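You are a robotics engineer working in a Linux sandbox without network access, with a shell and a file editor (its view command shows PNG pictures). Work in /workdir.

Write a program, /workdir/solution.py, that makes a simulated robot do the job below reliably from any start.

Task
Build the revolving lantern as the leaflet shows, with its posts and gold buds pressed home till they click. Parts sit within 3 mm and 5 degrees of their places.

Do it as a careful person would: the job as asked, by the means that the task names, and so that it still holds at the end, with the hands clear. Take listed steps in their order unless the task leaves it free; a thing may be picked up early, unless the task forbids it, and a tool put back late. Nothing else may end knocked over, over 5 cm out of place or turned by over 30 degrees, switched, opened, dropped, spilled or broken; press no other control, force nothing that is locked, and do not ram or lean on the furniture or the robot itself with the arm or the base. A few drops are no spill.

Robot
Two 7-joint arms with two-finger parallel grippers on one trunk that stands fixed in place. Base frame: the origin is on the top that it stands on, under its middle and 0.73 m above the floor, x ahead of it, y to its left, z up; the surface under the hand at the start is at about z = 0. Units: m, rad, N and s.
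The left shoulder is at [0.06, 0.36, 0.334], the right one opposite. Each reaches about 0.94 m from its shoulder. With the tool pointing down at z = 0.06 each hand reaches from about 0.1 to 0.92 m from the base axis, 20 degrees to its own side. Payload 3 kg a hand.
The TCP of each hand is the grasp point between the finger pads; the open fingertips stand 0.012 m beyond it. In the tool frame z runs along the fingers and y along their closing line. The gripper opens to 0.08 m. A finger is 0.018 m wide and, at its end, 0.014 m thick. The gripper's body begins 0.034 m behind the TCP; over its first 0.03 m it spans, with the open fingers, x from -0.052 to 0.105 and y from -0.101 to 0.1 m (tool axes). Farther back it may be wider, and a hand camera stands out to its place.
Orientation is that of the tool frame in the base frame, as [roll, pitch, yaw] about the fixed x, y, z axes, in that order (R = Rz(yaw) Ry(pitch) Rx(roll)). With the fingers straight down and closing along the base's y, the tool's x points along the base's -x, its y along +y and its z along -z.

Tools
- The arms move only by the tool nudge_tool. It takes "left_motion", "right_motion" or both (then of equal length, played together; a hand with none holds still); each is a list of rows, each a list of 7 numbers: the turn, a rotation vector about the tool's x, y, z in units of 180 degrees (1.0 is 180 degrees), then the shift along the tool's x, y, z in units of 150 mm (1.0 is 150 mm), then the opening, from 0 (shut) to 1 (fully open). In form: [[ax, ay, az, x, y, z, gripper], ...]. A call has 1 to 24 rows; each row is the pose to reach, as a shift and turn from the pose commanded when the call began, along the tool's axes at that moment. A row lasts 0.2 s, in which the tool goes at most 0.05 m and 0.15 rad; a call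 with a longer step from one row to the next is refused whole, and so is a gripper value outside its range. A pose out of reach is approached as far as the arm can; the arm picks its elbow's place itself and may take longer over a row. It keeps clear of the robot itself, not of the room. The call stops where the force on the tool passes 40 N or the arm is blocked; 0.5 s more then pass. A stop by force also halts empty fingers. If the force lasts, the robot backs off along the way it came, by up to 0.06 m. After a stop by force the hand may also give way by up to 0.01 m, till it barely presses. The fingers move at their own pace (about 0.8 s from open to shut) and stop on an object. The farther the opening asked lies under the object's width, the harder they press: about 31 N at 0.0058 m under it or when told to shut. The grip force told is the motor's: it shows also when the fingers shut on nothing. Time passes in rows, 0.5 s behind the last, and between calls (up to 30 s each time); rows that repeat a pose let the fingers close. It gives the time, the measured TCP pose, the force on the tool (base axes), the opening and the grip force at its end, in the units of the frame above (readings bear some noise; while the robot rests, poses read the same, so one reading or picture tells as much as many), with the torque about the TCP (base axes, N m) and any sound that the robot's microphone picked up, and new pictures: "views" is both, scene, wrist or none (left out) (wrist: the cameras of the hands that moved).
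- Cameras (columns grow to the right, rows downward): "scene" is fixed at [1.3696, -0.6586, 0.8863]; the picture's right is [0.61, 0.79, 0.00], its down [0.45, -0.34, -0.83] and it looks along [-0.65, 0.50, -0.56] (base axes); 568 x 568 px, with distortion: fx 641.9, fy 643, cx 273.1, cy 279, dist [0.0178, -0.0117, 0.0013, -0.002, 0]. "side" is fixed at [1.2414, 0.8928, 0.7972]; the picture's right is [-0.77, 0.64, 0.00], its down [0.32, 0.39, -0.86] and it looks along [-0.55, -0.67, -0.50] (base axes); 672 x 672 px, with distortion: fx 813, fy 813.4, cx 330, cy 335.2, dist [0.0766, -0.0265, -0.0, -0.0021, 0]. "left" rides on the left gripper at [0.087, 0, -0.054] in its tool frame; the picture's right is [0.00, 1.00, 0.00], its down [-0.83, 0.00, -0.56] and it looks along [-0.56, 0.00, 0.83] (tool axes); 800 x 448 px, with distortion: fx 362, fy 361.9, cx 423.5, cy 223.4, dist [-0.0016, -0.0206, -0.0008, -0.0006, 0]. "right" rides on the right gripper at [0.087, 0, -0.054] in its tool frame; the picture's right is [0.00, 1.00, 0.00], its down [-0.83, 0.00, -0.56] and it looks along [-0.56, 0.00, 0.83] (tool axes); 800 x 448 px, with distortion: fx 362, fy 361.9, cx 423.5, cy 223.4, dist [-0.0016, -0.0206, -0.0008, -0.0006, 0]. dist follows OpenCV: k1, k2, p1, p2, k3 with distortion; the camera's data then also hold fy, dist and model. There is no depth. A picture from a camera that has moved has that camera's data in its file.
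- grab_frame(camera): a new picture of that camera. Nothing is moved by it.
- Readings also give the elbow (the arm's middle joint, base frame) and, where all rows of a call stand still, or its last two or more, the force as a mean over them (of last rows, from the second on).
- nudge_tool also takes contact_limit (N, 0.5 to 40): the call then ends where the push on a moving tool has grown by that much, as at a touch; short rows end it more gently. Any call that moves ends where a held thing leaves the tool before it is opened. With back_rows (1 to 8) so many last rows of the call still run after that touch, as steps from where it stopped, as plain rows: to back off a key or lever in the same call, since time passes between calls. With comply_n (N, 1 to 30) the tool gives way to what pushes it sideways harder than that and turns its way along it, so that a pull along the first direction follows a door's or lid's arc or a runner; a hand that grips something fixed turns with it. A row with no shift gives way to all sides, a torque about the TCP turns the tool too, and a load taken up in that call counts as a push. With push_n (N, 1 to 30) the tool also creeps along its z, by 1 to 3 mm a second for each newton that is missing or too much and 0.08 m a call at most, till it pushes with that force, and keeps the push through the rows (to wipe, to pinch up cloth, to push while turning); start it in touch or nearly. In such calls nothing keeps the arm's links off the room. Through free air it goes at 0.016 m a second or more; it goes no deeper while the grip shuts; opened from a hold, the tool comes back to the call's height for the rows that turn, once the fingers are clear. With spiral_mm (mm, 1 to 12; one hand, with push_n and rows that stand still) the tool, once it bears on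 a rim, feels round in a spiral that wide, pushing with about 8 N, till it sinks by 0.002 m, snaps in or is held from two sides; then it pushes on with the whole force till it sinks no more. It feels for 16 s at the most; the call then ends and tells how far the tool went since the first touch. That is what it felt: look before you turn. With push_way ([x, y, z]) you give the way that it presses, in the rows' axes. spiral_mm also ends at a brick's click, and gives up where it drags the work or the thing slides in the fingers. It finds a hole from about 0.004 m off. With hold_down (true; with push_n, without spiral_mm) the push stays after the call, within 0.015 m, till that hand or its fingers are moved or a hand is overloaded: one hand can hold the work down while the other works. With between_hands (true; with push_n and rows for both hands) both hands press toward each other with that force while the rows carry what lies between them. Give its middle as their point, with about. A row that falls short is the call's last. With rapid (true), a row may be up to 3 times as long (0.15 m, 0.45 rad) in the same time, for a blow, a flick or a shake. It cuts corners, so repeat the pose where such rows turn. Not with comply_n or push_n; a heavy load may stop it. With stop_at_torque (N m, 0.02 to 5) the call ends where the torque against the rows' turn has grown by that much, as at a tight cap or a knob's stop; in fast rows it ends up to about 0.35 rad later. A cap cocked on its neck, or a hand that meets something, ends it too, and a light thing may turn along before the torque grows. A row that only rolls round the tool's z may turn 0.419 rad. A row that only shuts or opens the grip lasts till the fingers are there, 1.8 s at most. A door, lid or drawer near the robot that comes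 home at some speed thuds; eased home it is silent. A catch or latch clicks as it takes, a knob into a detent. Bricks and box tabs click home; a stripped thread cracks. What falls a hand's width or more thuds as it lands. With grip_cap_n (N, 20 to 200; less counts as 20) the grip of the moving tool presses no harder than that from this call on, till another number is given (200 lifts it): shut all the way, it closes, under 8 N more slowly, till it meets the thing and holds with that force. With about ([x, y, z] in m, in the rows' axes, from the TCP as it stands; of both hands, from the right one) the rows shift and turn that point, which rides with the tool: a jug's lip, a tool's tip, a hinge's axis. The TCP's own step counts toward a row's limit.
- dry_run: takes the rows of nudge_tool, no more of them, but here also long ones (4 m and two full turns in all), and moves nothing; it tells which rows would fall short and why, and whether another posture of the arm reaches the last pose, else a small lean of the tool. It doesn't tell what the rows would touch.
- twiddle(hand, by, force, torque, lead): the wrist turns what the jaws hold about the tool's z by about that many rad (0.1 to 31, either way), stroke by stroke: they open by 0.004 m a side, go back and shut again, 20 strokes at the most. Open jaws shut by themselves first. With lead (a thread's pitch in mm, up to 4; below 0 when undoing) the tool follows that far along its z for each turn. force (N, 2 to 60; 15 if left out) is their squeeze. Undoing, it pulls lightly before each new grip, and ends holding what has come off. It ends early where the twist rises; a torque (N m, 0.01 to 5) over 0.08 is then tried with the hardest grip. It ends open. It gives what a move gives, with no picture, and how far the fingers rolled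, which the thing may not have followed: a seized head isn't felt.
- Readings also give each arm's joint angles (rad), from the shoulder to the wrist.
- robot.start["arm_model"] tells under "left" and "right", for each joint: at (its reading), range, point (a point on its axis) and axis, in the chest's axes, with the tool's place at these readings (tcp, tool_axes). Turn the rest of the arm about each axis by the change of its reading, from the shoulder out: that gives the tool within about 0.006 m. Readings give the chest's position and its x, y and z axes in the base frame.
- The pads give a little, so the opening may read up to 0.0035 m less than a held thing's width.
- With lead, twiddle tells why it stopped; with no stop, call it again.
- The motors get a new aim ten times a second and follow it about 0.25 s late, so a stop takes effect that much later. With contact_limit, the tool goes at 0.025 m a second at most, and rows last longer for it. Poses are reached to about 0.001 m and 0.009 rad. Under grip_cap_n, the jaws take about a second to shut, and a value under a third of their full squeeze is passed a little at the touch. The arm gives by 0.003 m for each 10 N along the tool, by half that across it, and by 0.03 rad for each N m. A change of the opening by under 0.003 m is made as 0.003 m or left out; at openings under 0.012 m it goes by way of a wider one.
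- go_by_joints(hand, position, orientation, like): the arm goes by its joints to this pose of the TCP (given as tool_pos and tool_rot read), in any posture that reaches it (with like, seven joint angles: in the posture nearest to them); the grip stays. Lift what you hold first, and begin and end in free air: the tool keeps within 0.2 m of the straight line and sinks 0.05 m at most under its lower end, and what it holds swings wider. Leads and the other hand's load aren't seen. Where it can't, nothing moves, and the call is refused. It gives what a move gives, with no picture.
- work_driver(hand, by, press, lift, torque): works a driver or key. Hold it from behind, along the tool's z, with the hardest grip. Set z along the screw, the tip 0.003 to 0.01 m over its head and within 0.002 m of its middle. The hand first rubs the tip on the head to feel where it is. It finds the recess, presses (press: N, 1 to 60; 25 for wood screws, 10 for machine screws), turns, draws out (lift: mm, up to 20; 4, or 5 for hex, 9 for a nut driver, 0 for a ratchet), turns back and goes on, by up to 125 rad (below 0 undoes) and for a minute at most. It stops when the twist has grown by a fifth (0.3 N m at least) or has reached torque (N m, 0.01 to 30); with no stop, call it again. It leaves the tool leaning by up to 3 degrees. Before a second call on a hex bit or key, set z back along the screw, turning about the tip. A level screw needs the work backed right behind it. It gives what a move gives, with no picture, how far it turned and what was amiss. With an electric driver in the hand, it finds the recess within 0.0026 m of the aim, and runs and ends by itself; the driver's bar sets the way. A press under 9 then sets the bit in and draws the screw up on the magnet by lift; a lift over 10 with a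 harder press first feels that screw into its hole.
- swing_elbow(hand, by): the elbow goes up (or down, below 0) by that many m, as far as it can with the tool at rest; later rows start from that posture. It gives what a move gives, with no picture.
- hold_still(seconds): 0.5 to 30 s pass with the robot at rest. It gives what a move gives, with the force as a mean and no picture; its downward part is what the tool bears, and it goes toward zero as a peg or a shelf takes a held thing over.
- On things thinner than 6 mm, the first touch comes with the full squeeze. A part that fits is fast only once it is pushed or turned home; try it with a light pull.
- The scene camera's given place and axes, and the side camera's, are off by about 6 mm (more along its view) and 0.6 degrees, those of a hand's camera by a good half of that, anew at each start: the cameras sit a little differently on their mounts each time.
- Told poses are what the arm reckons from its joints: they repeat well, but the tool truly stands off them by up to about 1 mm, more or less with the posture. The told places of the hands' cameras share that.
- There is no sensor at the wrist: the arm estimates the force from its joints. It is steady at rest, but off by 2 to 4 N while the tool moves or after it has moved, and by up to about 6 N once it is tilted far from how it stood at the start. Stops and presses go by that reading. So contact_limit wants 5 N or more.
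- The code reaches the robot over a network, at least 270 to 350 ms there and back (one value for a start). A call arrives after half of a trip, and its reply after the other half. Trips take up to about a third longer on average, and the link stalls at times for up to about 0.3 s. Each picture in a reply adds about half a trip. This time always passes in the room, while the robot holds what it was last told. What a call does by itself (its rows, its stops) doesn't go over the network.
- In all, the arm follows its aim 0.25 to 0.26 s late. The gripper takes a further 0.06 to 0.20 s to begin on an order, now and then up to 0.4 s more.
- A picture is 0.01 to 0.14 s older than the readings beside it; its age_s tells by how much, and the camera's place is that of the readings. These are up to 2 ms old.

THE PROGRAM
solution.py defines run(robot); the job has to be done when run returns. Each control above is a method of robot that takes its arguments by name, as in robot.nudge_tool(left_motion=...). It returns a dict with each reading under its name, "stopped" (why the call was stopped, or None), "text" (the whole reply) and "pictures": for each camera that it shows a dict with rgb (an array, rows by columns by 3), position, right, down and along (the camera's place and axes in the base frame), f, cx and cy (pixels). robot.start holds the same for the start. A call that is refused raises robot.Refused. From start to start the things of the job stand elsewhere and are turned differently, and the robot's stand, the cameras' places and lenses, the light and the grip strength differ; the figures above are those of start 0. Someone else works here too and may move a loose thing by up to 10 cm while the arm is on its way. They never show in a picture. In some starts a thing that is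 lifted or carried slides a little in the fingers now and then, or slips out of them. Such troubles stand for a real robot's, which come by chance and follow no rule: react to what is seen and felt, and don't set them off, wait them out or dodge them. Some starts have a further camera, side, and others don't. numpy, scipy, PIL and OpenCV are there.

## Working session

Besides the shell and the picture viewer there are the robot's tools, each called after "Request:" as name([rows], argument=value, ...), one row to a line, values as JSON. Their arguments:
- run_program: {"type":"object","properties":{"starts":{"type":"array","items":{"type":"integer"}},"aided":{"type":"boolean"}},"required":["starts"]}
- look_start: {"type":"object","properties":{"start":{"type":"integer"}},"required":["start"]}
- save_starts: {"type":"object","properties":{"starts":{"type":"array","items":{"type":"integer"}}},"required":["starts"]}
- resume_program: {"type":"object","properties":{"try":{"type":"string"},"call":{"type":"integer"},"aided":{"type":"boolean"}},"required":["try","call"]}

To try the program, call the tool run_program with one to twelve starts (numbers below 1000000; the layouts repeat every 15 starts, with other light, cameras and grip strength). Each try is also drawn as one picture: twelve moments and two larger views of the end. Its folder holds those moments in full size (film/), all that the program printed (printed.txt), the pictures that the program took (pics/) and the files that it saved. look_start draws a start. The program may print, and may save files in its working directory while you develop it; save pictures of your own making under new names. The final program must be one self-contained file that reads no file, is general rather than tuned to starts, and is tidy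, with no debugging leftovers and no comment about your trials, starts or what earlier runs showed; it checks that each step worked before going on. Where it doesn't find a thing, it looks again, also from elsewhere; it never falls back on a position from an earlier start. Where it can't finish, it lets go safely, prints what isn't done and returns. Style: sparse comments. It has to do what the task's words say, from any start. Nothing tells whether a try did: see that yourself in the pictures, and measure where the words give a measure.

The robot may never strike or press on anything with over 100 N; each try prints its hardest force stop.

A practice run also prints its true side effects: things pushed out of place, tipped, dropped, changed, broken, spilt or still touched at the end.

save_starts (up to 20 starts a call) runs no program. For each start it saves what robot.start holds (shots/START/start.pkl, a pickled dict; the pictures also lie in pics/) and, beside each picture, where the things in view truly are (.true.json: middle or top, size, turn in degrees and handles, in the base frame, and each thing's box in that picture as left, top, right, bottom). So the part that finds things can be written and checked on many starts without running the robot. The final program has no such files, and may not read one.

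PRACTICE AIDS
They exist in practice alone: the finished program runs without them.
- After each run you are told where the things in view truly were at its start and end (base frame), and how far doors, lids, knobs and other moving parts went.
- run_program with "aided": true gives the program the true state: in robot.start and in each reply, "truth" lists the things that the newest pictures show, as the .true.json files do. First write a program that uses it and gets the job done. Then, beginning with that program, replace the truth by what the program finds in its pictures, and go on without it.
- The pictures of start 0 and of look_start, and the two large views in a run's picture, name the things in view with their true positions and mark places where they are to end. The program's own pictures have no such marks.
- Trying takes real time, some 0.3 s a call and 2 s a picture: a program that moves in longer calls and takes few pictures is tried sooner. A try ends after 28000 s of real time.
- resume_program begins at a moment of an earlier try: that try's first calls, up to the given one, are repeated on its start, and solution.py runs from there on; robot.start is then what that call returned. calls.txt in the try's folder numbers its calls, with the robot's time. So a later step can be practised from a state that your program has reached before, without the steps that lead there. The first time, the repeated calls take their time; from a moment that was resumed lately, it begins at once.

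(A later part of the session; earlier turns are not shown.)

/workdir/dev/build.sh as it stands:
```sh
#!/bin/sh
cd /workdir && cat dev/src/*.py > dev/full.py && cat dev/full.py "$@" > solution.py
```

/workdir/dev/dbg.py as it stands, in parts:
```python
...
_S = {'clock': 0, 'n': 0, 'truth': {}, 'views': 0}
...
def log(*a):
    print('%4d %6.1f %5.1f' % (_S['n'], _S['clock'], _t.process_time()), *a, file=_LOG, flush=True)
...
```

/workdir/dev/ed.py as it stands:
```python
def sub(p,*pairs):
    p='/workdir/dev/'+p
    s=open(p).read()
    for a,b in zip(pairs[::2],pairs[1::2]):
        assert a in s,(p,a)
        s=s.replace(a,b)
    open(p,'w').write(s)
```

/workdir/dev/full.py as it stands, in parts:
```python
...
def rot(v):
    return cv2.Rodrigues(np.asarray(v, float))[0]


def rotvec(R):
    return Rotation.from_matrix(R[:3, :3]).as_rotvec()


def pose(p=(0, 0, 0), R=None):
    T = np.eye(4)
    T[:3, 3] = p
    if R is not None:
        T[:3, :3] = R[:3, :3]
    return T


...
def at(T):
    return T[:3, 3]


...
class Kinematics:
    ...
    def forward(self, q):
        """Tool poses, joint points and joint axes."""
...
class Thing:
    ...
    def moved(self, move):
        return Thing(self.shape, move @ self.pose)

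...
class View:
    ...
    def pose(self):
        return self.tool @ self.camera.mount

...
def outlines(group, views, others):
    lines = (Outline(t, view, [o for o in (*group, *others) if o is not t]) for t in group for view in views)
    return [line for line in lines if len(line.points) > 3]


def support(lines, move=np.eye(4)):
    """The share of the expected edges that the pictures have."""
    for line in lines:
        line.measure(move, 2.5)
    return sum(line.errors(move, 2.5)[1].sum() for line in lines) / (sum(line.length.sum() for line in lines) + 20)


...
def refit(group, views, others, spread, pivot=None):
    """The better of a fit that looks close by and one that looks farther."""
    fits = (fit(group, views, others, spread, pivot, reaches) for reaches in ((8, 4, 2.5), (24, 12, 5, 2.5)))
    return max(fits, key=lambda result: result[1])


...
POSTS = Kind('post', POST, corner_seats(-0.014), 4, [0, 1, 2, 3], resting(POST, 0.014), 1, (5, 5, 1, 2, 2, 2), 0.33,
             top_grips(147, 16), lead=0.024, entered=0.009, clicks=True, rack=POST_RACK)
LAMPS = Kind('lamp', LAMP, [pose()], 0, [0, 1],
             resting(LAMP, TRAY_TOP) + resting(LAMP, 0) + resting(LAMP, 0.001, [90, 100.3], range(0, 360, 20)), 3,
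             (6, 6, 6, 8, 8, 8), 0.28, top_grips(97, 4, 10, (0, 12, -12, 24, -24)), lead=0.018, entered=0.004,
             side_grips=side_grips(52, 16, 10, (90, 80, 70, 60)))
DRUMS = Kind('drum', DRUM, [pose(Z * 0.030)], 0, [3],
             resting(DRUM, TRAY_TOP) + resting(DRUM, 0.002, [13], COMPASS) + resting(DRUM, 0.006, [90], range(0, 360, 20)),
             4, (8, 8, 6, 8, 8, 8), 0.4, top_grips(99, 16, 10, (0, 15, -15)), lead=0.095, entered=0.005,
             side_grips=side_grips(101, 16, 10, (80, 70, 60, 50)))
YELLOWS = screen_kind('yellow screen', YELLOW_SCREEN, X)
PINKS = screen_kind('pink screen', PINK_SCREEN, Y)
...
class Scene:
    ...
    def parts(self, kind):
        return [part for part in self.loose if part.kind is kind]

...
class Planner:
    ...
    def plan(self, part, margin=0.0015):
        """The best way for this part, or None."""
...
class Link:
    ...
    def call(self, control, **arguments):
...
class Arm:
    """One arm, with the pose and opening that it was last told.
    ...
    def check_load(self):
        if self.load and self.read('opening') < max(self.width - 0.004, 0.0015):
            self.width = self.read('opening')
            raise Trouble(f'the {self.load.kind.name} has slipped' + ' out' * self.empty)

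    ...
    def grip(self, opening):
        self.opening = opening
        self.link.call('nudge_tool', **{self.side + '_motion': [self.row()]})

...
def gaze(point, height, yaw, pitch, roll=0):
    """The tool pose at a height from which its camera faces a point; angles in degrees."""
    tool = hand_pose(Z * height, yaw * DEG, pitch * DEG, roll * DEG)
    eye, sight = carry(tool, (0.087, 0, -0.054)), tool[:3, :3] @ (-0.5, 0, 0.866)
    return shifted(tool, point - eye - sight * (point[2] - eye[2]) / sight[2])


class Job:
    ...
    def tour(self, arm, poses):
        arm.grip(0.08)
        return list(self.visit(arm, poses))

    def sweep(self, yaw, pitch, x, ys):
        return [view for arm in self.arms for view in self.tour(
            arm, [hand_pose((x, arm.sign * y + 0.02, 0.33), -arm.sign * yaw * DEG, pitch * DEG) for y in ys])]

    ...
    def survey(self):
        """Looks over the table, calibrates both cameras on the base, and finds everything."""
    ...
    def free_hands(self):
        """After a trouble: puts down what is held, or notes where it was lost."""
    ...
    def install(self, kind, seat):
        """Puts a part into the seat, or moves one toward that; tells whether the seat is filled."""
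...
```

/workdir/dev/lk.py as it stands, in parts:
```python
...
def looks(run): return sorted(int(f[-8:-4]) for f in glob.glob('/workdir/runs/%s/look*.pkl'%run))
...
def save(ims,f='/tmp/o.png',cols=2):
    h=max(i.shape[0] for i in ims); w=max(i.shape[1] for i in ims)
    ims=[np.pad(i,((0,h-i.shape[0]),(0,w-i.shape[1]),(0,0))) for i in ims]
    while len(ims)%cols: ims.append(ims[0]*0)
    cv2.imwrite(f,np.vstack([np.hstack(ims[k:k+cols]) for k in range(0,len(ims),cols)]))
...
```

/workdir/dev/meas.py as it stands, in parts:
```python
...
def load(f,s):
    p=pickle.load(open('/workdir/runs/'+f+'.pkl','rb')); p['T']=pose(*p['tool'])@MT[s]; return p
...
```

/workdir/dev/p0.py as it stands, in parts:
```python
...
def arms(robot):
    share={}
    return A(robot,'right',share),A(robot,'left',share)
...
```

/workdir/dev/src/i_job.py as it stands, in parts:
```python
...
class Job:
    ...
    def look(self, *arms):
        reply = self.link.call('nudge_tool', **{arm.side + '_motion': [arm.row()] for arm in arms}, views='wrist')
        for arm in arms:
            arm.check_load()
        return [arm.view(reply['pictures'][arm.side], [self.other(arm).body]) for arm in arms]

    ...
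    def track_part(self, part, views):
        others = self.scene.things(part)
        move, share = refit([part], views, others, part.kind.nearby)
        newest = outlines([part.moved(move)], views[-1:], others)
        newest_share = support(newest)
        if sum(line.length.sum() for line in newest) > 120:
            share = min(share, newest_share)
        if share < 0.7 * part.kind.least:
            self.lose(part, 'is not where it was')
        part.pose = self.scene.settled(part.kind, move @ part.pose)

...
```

```bash
cd /workdir/dev && cat > /tmp/e.py <<'E'
from ed import sub
sub('src/i_job.py','''        move, share = refit([part], views, others, part.kind.nearby)
        newest = outlines([part.moved(move)], views[-1:], others)
        newest_share = support(newest)
        if sum(line.length.sum() for line in newest) > 120:
            share = min(share, newest_share)
        if share < 0.7 * part.kind.least:
''','''        move, share = refit([part], views, others, part.kind.nearby)
        if not part.kind.rack:
            slid = refit([part], views, others, np.minimum(part.kind.nearby, (4, 4, 0.5, 0.1, 0.1, 8)))
            move, share = slid if slid[1] > share - 0.1 else (move, share)
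        newest = outlines([part.moved(move)], views[-1:], others)
        if share < 0.5 * part.kind.least or support(newest) < 0.15 and sum(line.length.sum() for line in newest) > 120:
''')
E
PYTHONPATH=. python3 /tmp/e.py && ./build.sh; python3 -c "
from t27 import *
r='018_start1033'; N=[n for n in looks(r) if 114<n<182]; print(N)
sc,V,_,tr=look(r,N[2]); print([t for t in tr if 'post' in t['name']][0])
save([look(r,n)[1][0].rgb[::2,::2,::-1] for n in N[:6]],cols=3)
"
```

```text
[119, 121, 123, 125, 127, 130, 132, 134, 136, 139, 141, 143, 145, 148, 150, 152, 154, 157, 159, 161, 163, 166, 168, 170, 172, 175, 177, 179, 181]
{'name': 'lantern post', 'centre': [0.349, 0.159, 0.02], 'size': [0.016, 0.016, 0.176], 'yaw': 168.0, 'tilt': 90, 'foot_top_z': [0.012, 0.028]}
```

View /tmp/o.png

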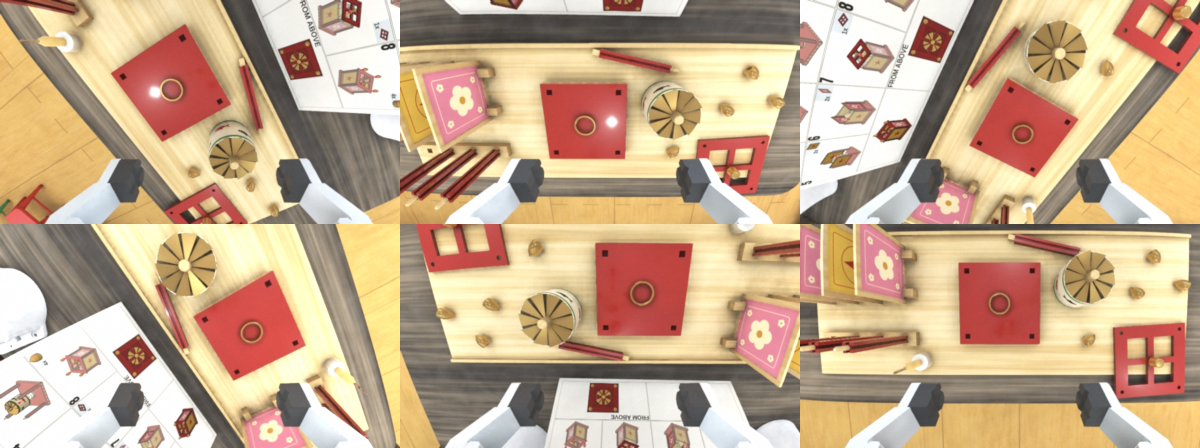

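```bash
cd /workdir/dev && cat > drop.py <<'E'


# ---- deliberate drops (practice only)
_D = {'left': None, 'count': 0}
def _arm_drop(job, kind):
    _D['left'] = _D['rng'].uniform(0.04, {'post': .72, 'top frame': .7, 'lamp': .6, 'drum': .7, 'bud': .6}.get(kind.name, .72))
def _release(arm):
    _D['left'] = None; _D['count'] += 1
    log('DROP', arm.load.kind.name, at(arm.tool) * 1e3)
    arm.grip(arm.width + 0.008); arm.link.call('hold_still', seconds=1.0); arm.grip(0); arm.check_load()
_slide, _jump, _take, _line = Arm.slide, Arm.jump, Job.take, Job.line_up
def _s(self, target, *a, **k):
    if self.load and _D['left'] is not None:
        d = np.linalg.norm(at(target) - at(self.aim))
        if d > _D['left']:
            m, s = inv(self.aim) @ target, _D['left'] / d
            _slide(self, self.aim @ pose(s * at(m), rot(s * rotvec(m))), *a, **k); _release(self)
        _D['left'] -= d
    return _slide(self, target, *a, **k)
def _j(self, target, q):
    if self.load and _D['left'] is not None:
        d = np.linalg.norm(at(target) - at(self.aim))
        if d > _D['left']:
            p = self.joints + (q - self.joints) * _D['left'] / d
            _jump(self, self.model.forward(p)[0][0], p); _release(self)
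        _D['left'] -= d
    return _jump(self, target, q)
def _t2(self, plan):
    _D['left'] = None
    if _want(self, plan): _arm_drop(self, plan.part.kind)
    return _take(self, plan)
def _l2(self, arm, seat):
    if _D['left'] is not None: _release(arm)
    return _line(self, arm, seat)
Arm.slide, Arm.jump, Job.take, Job.line_up = _s, _j, _t2, _l2
_init = Job.__init__
def _i(self, robot):
    _D['rng'] = np.random.default_rng(int(abs(robot.start['pictures']['left']['position'][0] * 1e5 + robot.start['pictures']['left']['f'] * 1e3)))
    _init(self, robot)
Job.__init__ = _i
E
cat > drop_stats.py <<'E'
def _want(job, plan):
    k = plan.part.kind
    return {'post': k is POSTS and _D['rng'].random() < 0.8, 'screen': k in (YELLOWS, PINKS), 'other': k in (LAMPS, DRUMS)}[_D['mode']]
def _build(self):
    self.survey()
    _D['mode'] = mode = _D['rng'].choice(['post', 'screen', 'screen', 'screen', 'other'])
    log('MODE', mode)
    kinds = {'post': [POSTS], 'screen': [POSTS, LAMPS, DRUMS, YELLOWS, PINKS], 'other': [LAMPS, DRUMS]}[mode]
    if mode == 'other': kinds += [POSTS]
    for kind in kinds:
        if mode == 'other' and kind is POSTS: _D['mode'] = 'post'
        for seat in kind.seats:
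            try:
                if self.scene.parts(kind): self.install(kind, seat)
            except Trouble as t:
                self.free_hands()
                if self.clue is not None:
                    c, self.clue = self.clue, None
                    arm = self.arms[int(c[1] < 0)]
                    with suppress(Trouble):
                        self.tour(arm, [gaze(np.r_[c[:2], 0.03], 0.31, -arm.sign * yaw, 15) for yaw in (-60, 0, 60, 120, 180)])
                        seen = _S['truth']
                        log('LANDED', [(t['name'], t['centre'], t['yaw'], t.get('tilt')) for t in seen if kind.name.split()[-1] in t['name']])
    self.sweep(0, 30, 0.56, (0.06, 0.2, 0.34, 0.48))
Job.build = _build
E
./build.sh dev/dbg.py dev/drop.py dev/drop_stats.py
```

```text
(no output)
```

Request:
run_program(starts=[1035,1036,1037,1040,1041,1042,1043,1044,1045,1046], aided=true)

```text
start 1035: the program ran to its end; ended at 372 s after 179 calls; force stops 0; side effects: none; picture: runs/020_start1035/film.png
truly, at the start (base frame, m): pivot lamp middle [0.437, -0.207, 0.068], turned 63.0 degrees; fish drum middle [0.659, 0.014, 0.061], turned 60.0 degrees; yellow screen middle [0.41, -0.417, 0.086], turned -180.0 degrees; yellow screen middle [0.41, -0.307, 0.086], turned -180.0 degrees; pink screen middle [0.41, -0.362, 0.086], turned -180.0 degrees; pink screen middle [0.41, -0.252, 0.086], turned -180.0 degrees; lantern top frame middle [0.517, 0.361, 0.029], turned -104.0 degrees; lantern post middle [0.55, -0.42, 0.102], turned 90.0 degrees; lantern post middle [0.55, -0.365, 0.102], turned 90.0 degrees; lantern post middle [0.55, -0.31, 0.102], turned 90.0 degrees; lantern post middle [0.55, -0.255, 0.102], turned 90.0 degrees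; gold bud middle [0.472, 0.082, 0.023], turned -91.0 degrees; gold bud middle [0.51, 0.152, 0.023], turned -105.0 degrees; gold bud middle [0.425, 0.111, 0.023], turned 107.0 degrees; gold bud middle [0.651, 0.223, 0.011], turned -154.0 degrees; lantern base middle [0.475, -0.045, 0.03], turned 90.0 degrees
truly, at the end (base frame, m): pivot lamp middle [0.437, -0.207, 0.068], turned 63.0 degrees; fish drum middle [0.659, 0.014, 0.061], turned 60.0 degrees; yellow screen middle [0.41, -0.417, 0.086], turned -180.0 degrees; yellow screen middle [0.41, -0.307, 0.086], turned -180.0 degrees; pink screen middle [0.41, -0.362, 0.086], turned -180.0 degrees; pink screen middle [0.41, -0.252, 0.086], turned -180.0 degrees; lantern top frame middle [0.517, 0.361, 0.029], turned -104.0 degrees; lantern post middle [0.55, -0.42, 0.102], turned 90.0 degrees; lantern post middle [0.55, -0.365, 0.102], turned 90.0 degrees; lantern post middle [0.551, -0.309, 0.102], turned 89.0 degrees; lantern post middle [0.543, 0.023, 0.114], turned 90.0 degrees; gold bud middle [0.472, 0.082, 0.023], turned -91.0 degrees; gold bud middle [0.51, 0.152, 0.023], turned -105.0 degrees; gold bud middle [0.425, 0.111, 0.023], turned 107.0 degrees; gold bud middle [0.651, 0.223, 0.011], turned -154.0 degrees; lime middle [0.42, -0.73, 0.111], turned 100.0 degrees
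The lantern is built.

start 1036: the program ran to its end; ended at 623 s after 314 calls; force stops 0; side effects: none; picture: runs/020_start1036/film.png
truly, at the start (base frame, m): pivot lamp middle [0.613, -0.076, 0.068], turned -132.0 degrees; fish drum middle [0.454, 0.211, 0.065], turned -170.0 degrees; yellow screen middle [0.41, -0.317, 0.086], turned -180.0 degrees; yellow screen middle [0.41, -0.207, 0.086], turned -180.0 degrees; pink screen middle [0.41, -0.262, 0.086], turned -180.0 degrees; pink screen middle [0.41, -0.152, 0.086], turned -180.0 degrees; lantern top frame middle [0.42, 0.385, 0.029], turned 90.0 degrees; lantern post middle [0.55, -0.32, 0.102], turned 90.0 degrees; lantern post middle [0.55, -0.265, 0.102], turned 90.0 degrees; lantern post middle [0.55, -0.21, 0.102], turned 90.0 degrees; lantern post middle [0.55, -0.155, 0.102], turned 90.0 degrees; gold bud middle [0.529, 0.452, 0.023], turned -40.0 degrees; gold bud middle [0.593, 0.109, 0.023], turned 167.0 degrees; gold bud middle [0.334, 0.272, 0.023], turned 153.0 degrees; gold bud middle [0.574, 0.301, 0.023], turned 29.0 degrees; lantern base middle [0.475, 0.055, 0.03], turned 90.0 degrees
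truly, at the end (base frame, m): pivot lamp middle [0.475, 0.054, 0.096], turned -158.0 degrees; fish drum middle [0.475, 0.054, 0.123], turned 175.0 degrees; yellow screen middle [0.636, -0.129, 0.014], turned 89.0 degrees; yellow screen middle [0.438, -0.17, 0.036], turned 148.0 degrees; pink screen middle [0.474, 0.123, 0.11], turned 0.0 degrees; pink screen middle [0.475, -0.014, 0.11], turned -180.0 degrees; lantern top frame middle [0.42, 0.385, 0.029], turned 90.0 degrees; lantern post middle [0.407, 0.122, 0.114], turned -180.0 degrees; lantern post middle [0.407, -0.014, 0.114], turned 90.0 degrees; lantern post middle [0.543, -0.013, 0.114], turned 90.0 degrees; lantern post middle [0.543, 0.123, 0.114], turned 90.0 degrees; gold bud middle [0.529, 0.452, 0.023], turned -40.0 degrees; gold bud middle [0.593, 0.109, 0.023], turned 167.0 degrees; gold bud middle [0.334, 0.272, 0.023], turned 153.0 degrees; gold bud middle [0.574, 0.301, 0.023], turned 29.0 degrees; lime middle [0.42, -0.63, 0.111], turned 100.0 degrees
The lantern is built.

start 1037: the program ran to its end; ended at 346 s after 170 calls; force stops 0; side effects: none; picture: runs/020_start1037/film.png
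truly, at the start (base frame, m): pivot lamp middle [0.374, -0.166, 0.068], turned 173.0 degrees; fish drum middle [0.631, 0.085, 0.065], turned 14.0 degrees; yellow screen middle [0.41, -0.417, 0.086], turned -180.0 degrees; yellow screen middle [0.41, -0.307, 0.086], turned -180.0 degrees; pink screen middle [0.41, -0.362, 0.086], turned -180.0 degrees; pink screen middle [0.41, -0.252, 0.086], turned -180.0 degrees; lantern top frame middle [0.43, 0.249, 0.029], turned -172.0 degrees; lantern post middle [0.55, -0.42, 0.102], turned 90.0 degrees; lantern post middle [0.55, -0.365, 0.102], turned 90.0 degrees; lantern post middle [0.55, -0.31, 0.102], turned 90.0 degrees; lantern post middle [0.55, -0.255, 0.102], turned 90.0 degrees; gold bud middle [0.631, -0.113, 0.023], turned 162.0 degrees; gold bud middle [0.349, -0.034, 0.023], turned -179.0 degrees; gold bud middle [0.55, 0.088, 0.023], turned -16.0 degrees; gold bud middle [0.459, 0.08, 0.023], turned 5.0 degrees; lantern base middle [0.475, -0.045, 0.03], turned 90.0 degrees
truly, at the end (base frame, m): pivot lamp middle [0.374, -0.166, 0.068], turned 173.0 degrees; fish drum middle [0.631, 0.085, 0.065], turned 14.0 degrees; yellow screen middle [0.41, -0.417, 0.086], turned -180.0 degrees; yellow screen middle [0.41, -0.307, 0.086], turned -180.0 degrees; pink screen middle [0.41, -0.362, 0.086], turned -180.0 degrees; pink screen middle [0.41, -0.252, 0.086], turned -180.0 degrees; lantern top frame middle [0.43, 0.249, 0.029], turned -172.0 degrees; lantern post middle [0.408, -0.052, 0.116], turned 95.0 degrees; lantern post middle [0.453, -0.114, 0.048], turned 86.0 degrees; lantern post middle [0.55, -0.31, 0.102], turned 90.0 degrees; lantern post middle [0.407, 0.023, 0.114], turned 90.0 degrees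; gold bud middle [0.631, -0.113, 0.023], turned 162.0 degrees; gold bud middle [0.349, -0.034, 0.023], turned -179.0 degrees; gold bud middle [0.55, 0.088, 0.023], turned -16.0 degrees; gold bud middle [0.459, 0.08, 0.023], turned 5.0 degrees; lime middle [0.42, -0.73, 0.111], turned 100.0 degrees
The lantern is built.

start 1040: the program ran to its end; ended at 654 s after 317 calls; force stops 0; side effects: lantern yellow0 on the floor; lantern yellow1 on the floor; picture: runs/020_start1040/film.png
truly, at the start (base frame, m): pivot lamp middle [0.552, -0.108, 0.068], turned -10.0 degrees; fish drum middle [0.564, 0.216, 0.065], turned 165.0 degrees; yellow screen middle [0.41, -0.317, 0.086], turned -180.0 degrees; yellow screen middle [0.41, -0.207, 0.086], turned -180.0 degrees; pink screen middle [0.41, -0.262, 0.086], turned -180.0 degrees; pink screen middle [0.41, -0.152, 0.086], turned -180.0 degrees; lantern top frame middle [0.42, 0.385, 0.029], turned 90.0 degrees; lantern post middle [0.55, -0.32, 0.102], turned 90.0 degrees; lantern post middle [0.55, -0.265, 0.102], turned 90.0 degrees; lantern post middle [0.55, -0.21, 0.102], turned 90.0 degrees; lantern post middle [0.55, -0.155, 0.102], turned 90.0 degrees; gold bud middle [0.671, 0.32, 0.011], turned 40.0 degrees; gold bud middle [0.654, 0.196, 0.011], turned -7.0 degrees; gold bud middle [0.356, 0.097, 0.023], turned -94.0 degrees; gold bud middle [0.588, 0.465, 0.023], turned -66.0 degrees; lantern base middle [0.475, 0.055, 0.03], turned 90.0 degrees
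truly, at the end (base frame, m): pivot lamp middle [0.475, 0.054, 0.096], turned 8.0 degrees; fish drum middle [0.475, 0.054, 0.123], turned 165.0 degrees; yellow screen middle [0.829, 0.07, -0.728], turned -164.0 degrees; yellow screen middle [1.67, 0.009, -0.728], turned -74.0 degrees; pink screen middle [0.563, -0.132, 0.03], turned 46.0 degrees; pink screen middle [0.475, -0.013, 0.11], turned 180.0 degrees; lantern top frame middle [0.42, 0.385, 0.029], turned 90.0 degrees; lantern post middle [0.407, 0.123, 0.114], turned 180.0 degrees; lantern post middle [0.407, -0.013, 0.114], turned 90.0 degrees; lantern post middle [0.543, -0.013, 0.114], turned 90.0 degrees; lantern post middle [0.543, 0.123, 0.114], turned 90.0 degrees; gold bud middle [0.671, 0.32, 0.011], turned 40.0 degrees; gold bud middle [0.654, 0.196, 0.011], turned -7.0 degrees; gold bud middle [0.356, 0.097, 0.023], turned -94.0 degrees; gold bud middle [0.588, 0.465, 0.023], turned -66.0 degrees; lime middle [0.42, -0.63, 0.111], turned 100.0 degrees
The lantern is built.

start 1041: the program ran to its end; ended at 660 s after 321 calls; force stops 0; side effects: none; picture: runs/020_start1041/film.png
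truly, at the start (base frame, m): pivot lamp middle [0.569, 0.247, 0.068], turned -76.0 degrees; fish drum middle [0.418, 0.312, 0.065], turned -88.0 degrees; yellow screen middle [0.41, -0.267, 0.086], turned -180.0 degrees; yellow screen middle [0.41, -0.157, 0.086], turned -180.0 degrees; pink screen middle [0.41, -0.212, 0.086], turned -180.0 degrees; pink screen middle [0.41, -0.102, 0.086], turned -180.0 degrees; lantern top frame middle [0.425, 0.466, 0.029], turned -98.0 degrees; lantern post middle [0.55, -0.27, 0.102], turned 90.0 degrees; lantern post middle [0.55, -0.215, 0.102], turned 90.0 degrees; lantern post middle [0.55, -0.16, 0.102], turned 90.0 degrees; lantern post middle [0.55, -0.105, 0.102], turned 90.0 degrees; gold bud middle [0.335, 0.198, 0.024], turned 0.0 degrees; gold bud middle [0.594, 0.291, 0.023], turned -139.0 degrees; gold bud middle [0.515, 0.305, 0.023], turned 159.0 degrees; gold bud middle [0.518, 0.238, 0.023], turned 129.0 degrees; lantern base middle [0.475, 0.105, 0.03], turned 90.0 degrees
truly, at the end (base frame, m): pivot lamp middle [0.508, 0.037, 0.096], turned -108.0 degrees; fish drum middle [0.508, 0.037, 0.123], turned -150.0 degrees; yellow screen middle [0.43, -0.21, 0.103], turned -179.0 degrees; yellow screen middle [0.456, 0.081, 0.11], turned 49.0 degrees; pink screen middle [0.41, -0.208, 0.086], turned -180.0 degrees; pink screen middle [0.463, -0.015, 0.11], turned 139.0 degrees; lantern top frame middle [0.425, 0.466, 0.029], turned -97.0 degrees; lantern post middle [0.604, 0.044, 0.114], turned 49.0 degrees; lantern post middle [0.501, 0.133, 0.114], turned 139.0 degrees; lantern post middle [0.412, 0.03, 0.114], turned 49.0 degrees; lantern post middle [0.515, -0.059, 0.114], turned 49.0 degrees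; gold bud middle [0.336, 0.198, 0.024], turned -5.0 degrees; gold bud middle [0.594, 0.291, 0.023], turned -139.0 degrees; gold bud middle [0.515, 0.305, 0.023], turned 159.0 degrees; gold bud middle [0.518, 0.238, 0.023], turned 129.0 degrees; lime middle [0.42, -0.58, 0.111], turned 100.0 degrees
The lantern is built.

start 1042: the program ran to its end; ended at 629 s after 314 calls; force stops 0; side effects: none; picture: runs/020_start1042/film.png
truly, at the start (base frame, m): pivot lamp middle [0.615, -0.076, 0.068], turned 143.0 degrees; fish drum middle [0.407, 0.104, 0.065], turned -1.0 degrees; yellow screen middle [0.41, -0.417, 0.086], turned -180.0 degrees; yellow screen middle [0.41, -0.307, 0.086], turned -180.0 degrees; pink screen middle [0.41, -0.362, 0.086], turned -180.0 degrees; pink screen middle [0.41, -0.252, 0.086], turned -180.0 degrees; lantern top frame middle [0.427, 0.317, 0.029], turned 163.0 degrees; lantern post middle [0.55, -0.42, 0.102], turned 90.0 degrees; lantern post middle [0.55, -0.365, 0.102], turned 90.0 degrees; lantern post middle [0.55, -0.31, 0.102], turned 90.0 degrees; lantern post middle [0.55, -0.255, 0.102], turned 90.0 degrees; gold bud middle [0.6, 0.148, 0.023], turned -89.0 degrees; gold bud middle [0.6, 0.05, 0.023], turned 170.0 degrees; gold bud middle [0.466, 0.179, 0.023], turned 64.0 degrees; gold bud middle [0.688, 0.215, 0.011], turned 119.0 degrees; lantern base middle [0.475, -0.045, 0.03], turned 90.0 degrees
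truly, at the end (base frame, m): pivot lamp middle [0.474, -0.045, 0.096], turned 68.0 degrees; fish drum middle [0.474, -0.046, 0.123], turned -16.0 degrees; yellow screen middle [0.55, -0.268, 0.03], turned 156.0 degrees; yellow screen middle [0.407, -0.045, 0.11], turned 90.0 degrees; pink screen middle [0.423, -0.459, 0.03], turned -176.0 degrees; pink screen middle [0.409, -0.201, 0.039], turned -177.0 degrees; lantern top frame middle [0.427, 0.317, 0.029], turned 163.0 degrees; lantern post middle [0.543, -0.113, 0.114], turned 90.0 degrees; lantern post middle [0.542, 0.023, 0.114], turned 90.0 degrees; lantern post middle [0.407, -0.114, 0.114], turned 91.0 degrees; lantern post middle [0.406, 0.022, 0.114], turned 90.0 degrees; gold bud middle [0.6, 0.148, 0.023], turned -89.0 degrees; gold bud middle [0.6, 0.05, 0.023], turned 170.0 degrees; gold bud middle [0.466, 0.179, 0.023], turned 64.0 degrees; gold bud middle [0.688, 0.215, 0.011], turned 119.0 degrees; lime middle [0.42, -0.73, 0.111], turned 100.0 degrees
The lantern is built.

start 1043: the program ran to its end; ended at 348 s after 165 calls; force stops 0; side effects: none; picture: runs/020_start1043/film.png
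truly, at the start (base frame, m): pivot lamp middle [0.617, -0.206, 0.068], turned 68.0 degrees; fish drum middle [0.653, 0.204, 0.062], turned 163.0 degrees; yellow screen middle [0.41, -0.417, 0.086], turned -180.0 degrees; yellow screen middle [0.41, -0.307, 0.086], turned -180.0 degrees; pink screen middle [0.41, -0.362, 0.086], turned -180.0 degrees; pink screen middle [0.41, -0.252, 0.086], turned -180.0 degrees; lantern top frame middle [0.436, 0.321, 0.029], turned -97.0 degrees; lantern post middle [0.55, -0.42, 0.102], turned 90.0 degrees; lantern post middle [0.55, -0.365, 0.102], turned 90.0 degrees; lantern post middle [0.55, -0.31, 0.102], turned 90.0 degrees; lantern post middle [0.55, -0.255, 0.102], turned 90.0 degrees; gold bud middle [0.499, 0.118, 0.023], turned -120.0 degrees; gold bud middle [0.658, 0.009, 0.01], turned 5.0 degrees; gold bud middle [0.446, 0.129, 0.023], turned 85.0 degrees; gold bud middle [0.342, 0.141, 0.023], turned -23.0 degrees; lantern base middle [0.475, -0.045, 0.03], turned 90.0 degrees
truly, at the end (base frame, m): pivot lamp middle [0.617, -0.206, 0.068], turned 68.0 degrees; fish drum middle [0.653, 0.204, 0.062], turned 163.0 degrees; yellow screen middle [0.41, -0.417, 0.086], turned 180.0 degrees; yellow screen middle [0.41, -0.307, 0.086], turned 180.0 degrees; pink screen middle [0.41, -0.362, 0.086], turned 180.0 degrees; pink screen middle [0.41, -0.252, 0.086], turned 180.0 degrees; lantern top frame middle [0.436, 0.321, 0.029], turned -97.0 degrees; lantern post middle [0.502, -0.237, 0.1], turned 90.0 degrees; lantern post middle [0.552, -0.151, 0.1], turned 90.0 degrees; lantern post middle [0.543, 0.023, 0.114], turned 90.0 degrees; lantern post middle [0.551, -0.255, 0.102], turned 89.0 degrees; gold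 bud middle [0.499, 0.118, 0.023], turned -120.0 degrees; gold bud middle [0.658, 0.009, 0.01], turned 5.0 degrees; gold bud middle [0.446, 0.129, 0.023], turned 85.0 degrees; gold bud middle [0.342, 0.141, 0.023], turned -23.0 degrees; lime middle [0.42, -0.73, 0.111], turned 100.0 degrees
The lantern is built.

start 1044: the program ran to its end; ended at 695 s after 335 calls; force stops 0; side effects: lantern yellow0 on the floor; lantern pink1 on the floor; picture: runs/020_start1044/film.png
truly, at the start (base frame, m): pivot lamp middle [0.602, -0.182, 0.068], turned 73.0 degrees; fish drum middle [0.439, 0.277, 0.065], turned 84.0 degrees; yellow screen middle [0.41, -0.267, 0.086], turned -180.0 degrees; yellow screen middle [0.41, -0.157, 0.086], turned -180.0 degrees; pink screen middle [0.41, -0.212, 0.086], turned -180.0 degrees; pink screen middle [0.41, -0.102, 0.086], turned -180.0 degrees; lantern top frame middle [0.42, 0.435, 0.029], turned 90.0 degrees; lantern post middle [0.55, -0.27, 0.102], turned 90.0 degrees; lantern post middle [0.55, -0.215, 0.102], turned 90.0 degrees; lantern post middle [0.55, -0.16, 0.102], turned 90.0 degrees; lantern post middle [0.55, -0.105, 0.102], turned 90.0 degrees; gold bud middle [0.651, -0.068, 0.011], turned 104.0 degrees; gold bud middle [0.59, 0.103, 0.023], turned 140.0 degrees; gold bud middle [0.63, 0.467, 0.023], turned 1.0 degrees; gold bud middle [0.62, 0.316, 0.023], turned -109.0 degrees; lantern base middle [0.475, 0.105, 0.03], turned 90.0 degrees
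truly, at the end (base frame, m): pivot lamp middle [0.475, 0.105, 0.096], turned 112.0 degrees; fish drum middle [0.475, 0.104, 0.123], turned 84.0 degrees; yellow screen middle [0.727, -0.023, -0.728], turned -39.0 degrees; yellow screen middle [0.41, -0.012, 0.078], turned -140.0 degrees; pink screen middle [0.409, -0.208, 0.086], turned -180.0 degrees; pink screen middle [1.466, 0.115, -0.728], turned 178.0 degrees; lantern top frame middle [0.42, 0.435, 0.029], turned 90.0 degrees; lantern post middle [0.407, 0.173, 0.114], turned 180.0 degrees; lantern post middle [0.543, 0.037, 0.114], turned 90.0 degrees; lantern post middle [0.543, 0.173, 0.114], turned 90.0 degrees; lantern post middle [0.407, 0.037, 0.114], turned 90.0 degrees; gold bud middle [0.651, -0.068, 0.011], turned 104.0 degrees; gold bud middle [0.594, 0.141, 0.022], turned -91.0 degrees; gold bud middle [0.63, 0.467, 0.023], turned 1.0 degrees; gold bud middle [0.62, 0.316, 0.023], turned -109.0 degrees; lime middle [0.42, -0.58, 0.111], turned 100.0 degrees
The lantern is built.

start 1045: the program ran to its end; ended at 435 s after 206 calls; force stops 0; side effects: none; picture: runs/020_start1045/film.png
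truly, at the start (base frame, m): pivot lamp middle [0.588, -0.109, 0.068], turned 178.0 degrees; fish drum middle [0.4, 0.225, 0.065], turned 90.0 degrees; yellow screen middle [0.41, -0.317, 0.086], turned -180.0 degrees; yellow screen middle [0.41, -0.207, 0.086], turned -180.0 degrees; pink screen middle [0.41, -0.262, 0.086], turned -180.0 degrees; pink screen middle [0.41, -0.152, 0.086], turned -180.0 degrees; lantern top frame middle [0.462, 0.469, 0.029], turned 126.0 degrees; lantern post middle [0.55, -0.32, 0.102], turned 90.0 degrees; lantern post middle [0.55, -0.265, 0.102], turned 90.0 degrees; lantern post middle [0.55, -0.21, 0.102], turned 90.0 degrees; lantern post middle [0.55, -0.155, 0.102], turned 90.0 degrees; gold bud middle [0.466, 0.31, 0.023], turned -150.0 degrees; gold bud middle [0.5, 0.194, 0.023], turned -113.0 degrees; gold bud middle [0.673, 0.135, 0.01], turned -134.0 degrees; gold bud middle [0.504, 0.262, 0.023], turned -1.0 degrees; lantern base middle [0.475, 0.055, 0.03], turned 90.0 degrees
truly, at the end (base frame, m): pivot lamp middle [0.588, -0.109, 0.068], turned 178.0 degrees; fish drum middle [0.4, 0.225, 0.065], turned 90.0 degrees; yellow screen middle [0.41, -0.317, 0.086], turned -180.0 degrees; yellow screen middle [0.41, -0.207, 0.086], turned -180.0 degrees; pink screen middle [0.41, -0.262, 0.086], turned -180.0 degrees; pink screen middle [0.41, -0.152, 0.086], turned -180.0 degrees; lantern top frame middle [0.462, 0.469, 0.029], turned 126.0 degrees; lantern post middle [0.55, -0.32, 0.102], turned 90.0 degrees; lantern post middle [0.556, -0.249, 0.116], turned 94.0 degrees; lantern post middle [0.407, -0.013, 0.114], turned 180.0 degrees; lantern post middle [0.549, -0.155, 0.102], turned 90.0 degrees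; gold bud middle [0.466, 0.31, 0.023], turned -150.0 degrees; gold bud middle [0.5, 0.194, 0.023], turned -113.0 degrees; gold bud middle [0.673, 0.135, 0.01], turned -134.0 degrees; gold bud middle [0.504, 0.262, 0.023], turned -1.0 degrees; lime middle [0.42, -0.63, 0.111], turned 100.0 degrees
The lantern is built.

start 1046: the program ran to its end; ended at 634 s after 312 calls; force stops 0; side effects: lantern yellow0 on the floor; lantern pink0 on the floor; picture: runs/020_start1046/film.png
truly, at the start (base frame, m): pivot lamp middle [0.355, -0.006, 0.068], turned -6.0 degrees; fish drum middle [0.383, 0.23, 0.065], turned -179.0 degrees; yellow screen middle [0.41, -0.317, 0.086], turned -180.0 degrees; yellow screen middle [0.41, -0.207, 0.086], turned -180.0 degrees; pink screen middle [0.41, -0.262, 0.086], turned -180.0 degrees; pink screen middle [0.41, -0.152, 0.086], turned -180.0 degrees; lantern top frame middle [0.42, 0.385, 0.029], turned 90.0 degrees; lantern post middle [0.55, -0.32, 0.102], turned 90.0 degrees; lantern post middle [0.55, -0.265, 0.102], turned 90.0 degrees; lantern post middle [0.55, -0.21, 0.102], turned 90.0 degrees; lantern post middle [0.55, -0.155, 0.102], turned 90.0 degrees; gold bud middle [0.651, 0.386, 0.011], turned -109.0 degrees; gold bud middle [0.62, 0.304, 0.023], turned 179.0 degrees; gold bud middle [0.605, 0.017, 0.023], turned 47.0 degrees; gold bud middle [0.475, 0.264, 0.023], turned -180.0 degrees; lantern base middle [0.475, 0.055, 0.03], turned 90.0 degrees
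truly, at the end (base frame, m): pivot lamp middle [0.475, 0.055, 0.096], turned -22.0 degrees; fish drum middle [0.475, 0.055, 0.123], turned -179.0 degrees; yellow screen middle [0.853, -0.006, -0.724], turned 33.0 degrees; yellow screen middle [0.407, -0.203, 0.086], turned -180.0 degrees; pink screen middle [0.91, -0.022, -0.728], turned 179.0 degrees; pink screen middle [0.465, -0.103, 0.03], turned 178.0 degrees; lantern top frame middle [0.42, 0.385, 0.029], turned 90.0 degrees; lantern post middle [0.407, 0.123, 0.114], turned 180.0 degrees; lantern post middle [0.543, -0.013, 0.114], turned 90.0 degrees; lantern post middle [0.543, 0.123, 0.114], turned 90.0 degrees; lantern post middle [0.407, -0.013, 0.114], turned 90.0 degrees; gold bud middle [0.651, 0.386, 0.011], turned -109.0 degrees; gold bud middle [0.62, 0.304, 0.023], turned 179.0 degrees; gold bud middle [0.664, 0.05, 0.015], turned -109.0 degrees; gold bud middle [0.475, 0.264, 0.023], turned -180.0 degrees; lime middle [0.42, -0.63, 0.111], turned 100.0 degrees
The lantern is built.
```

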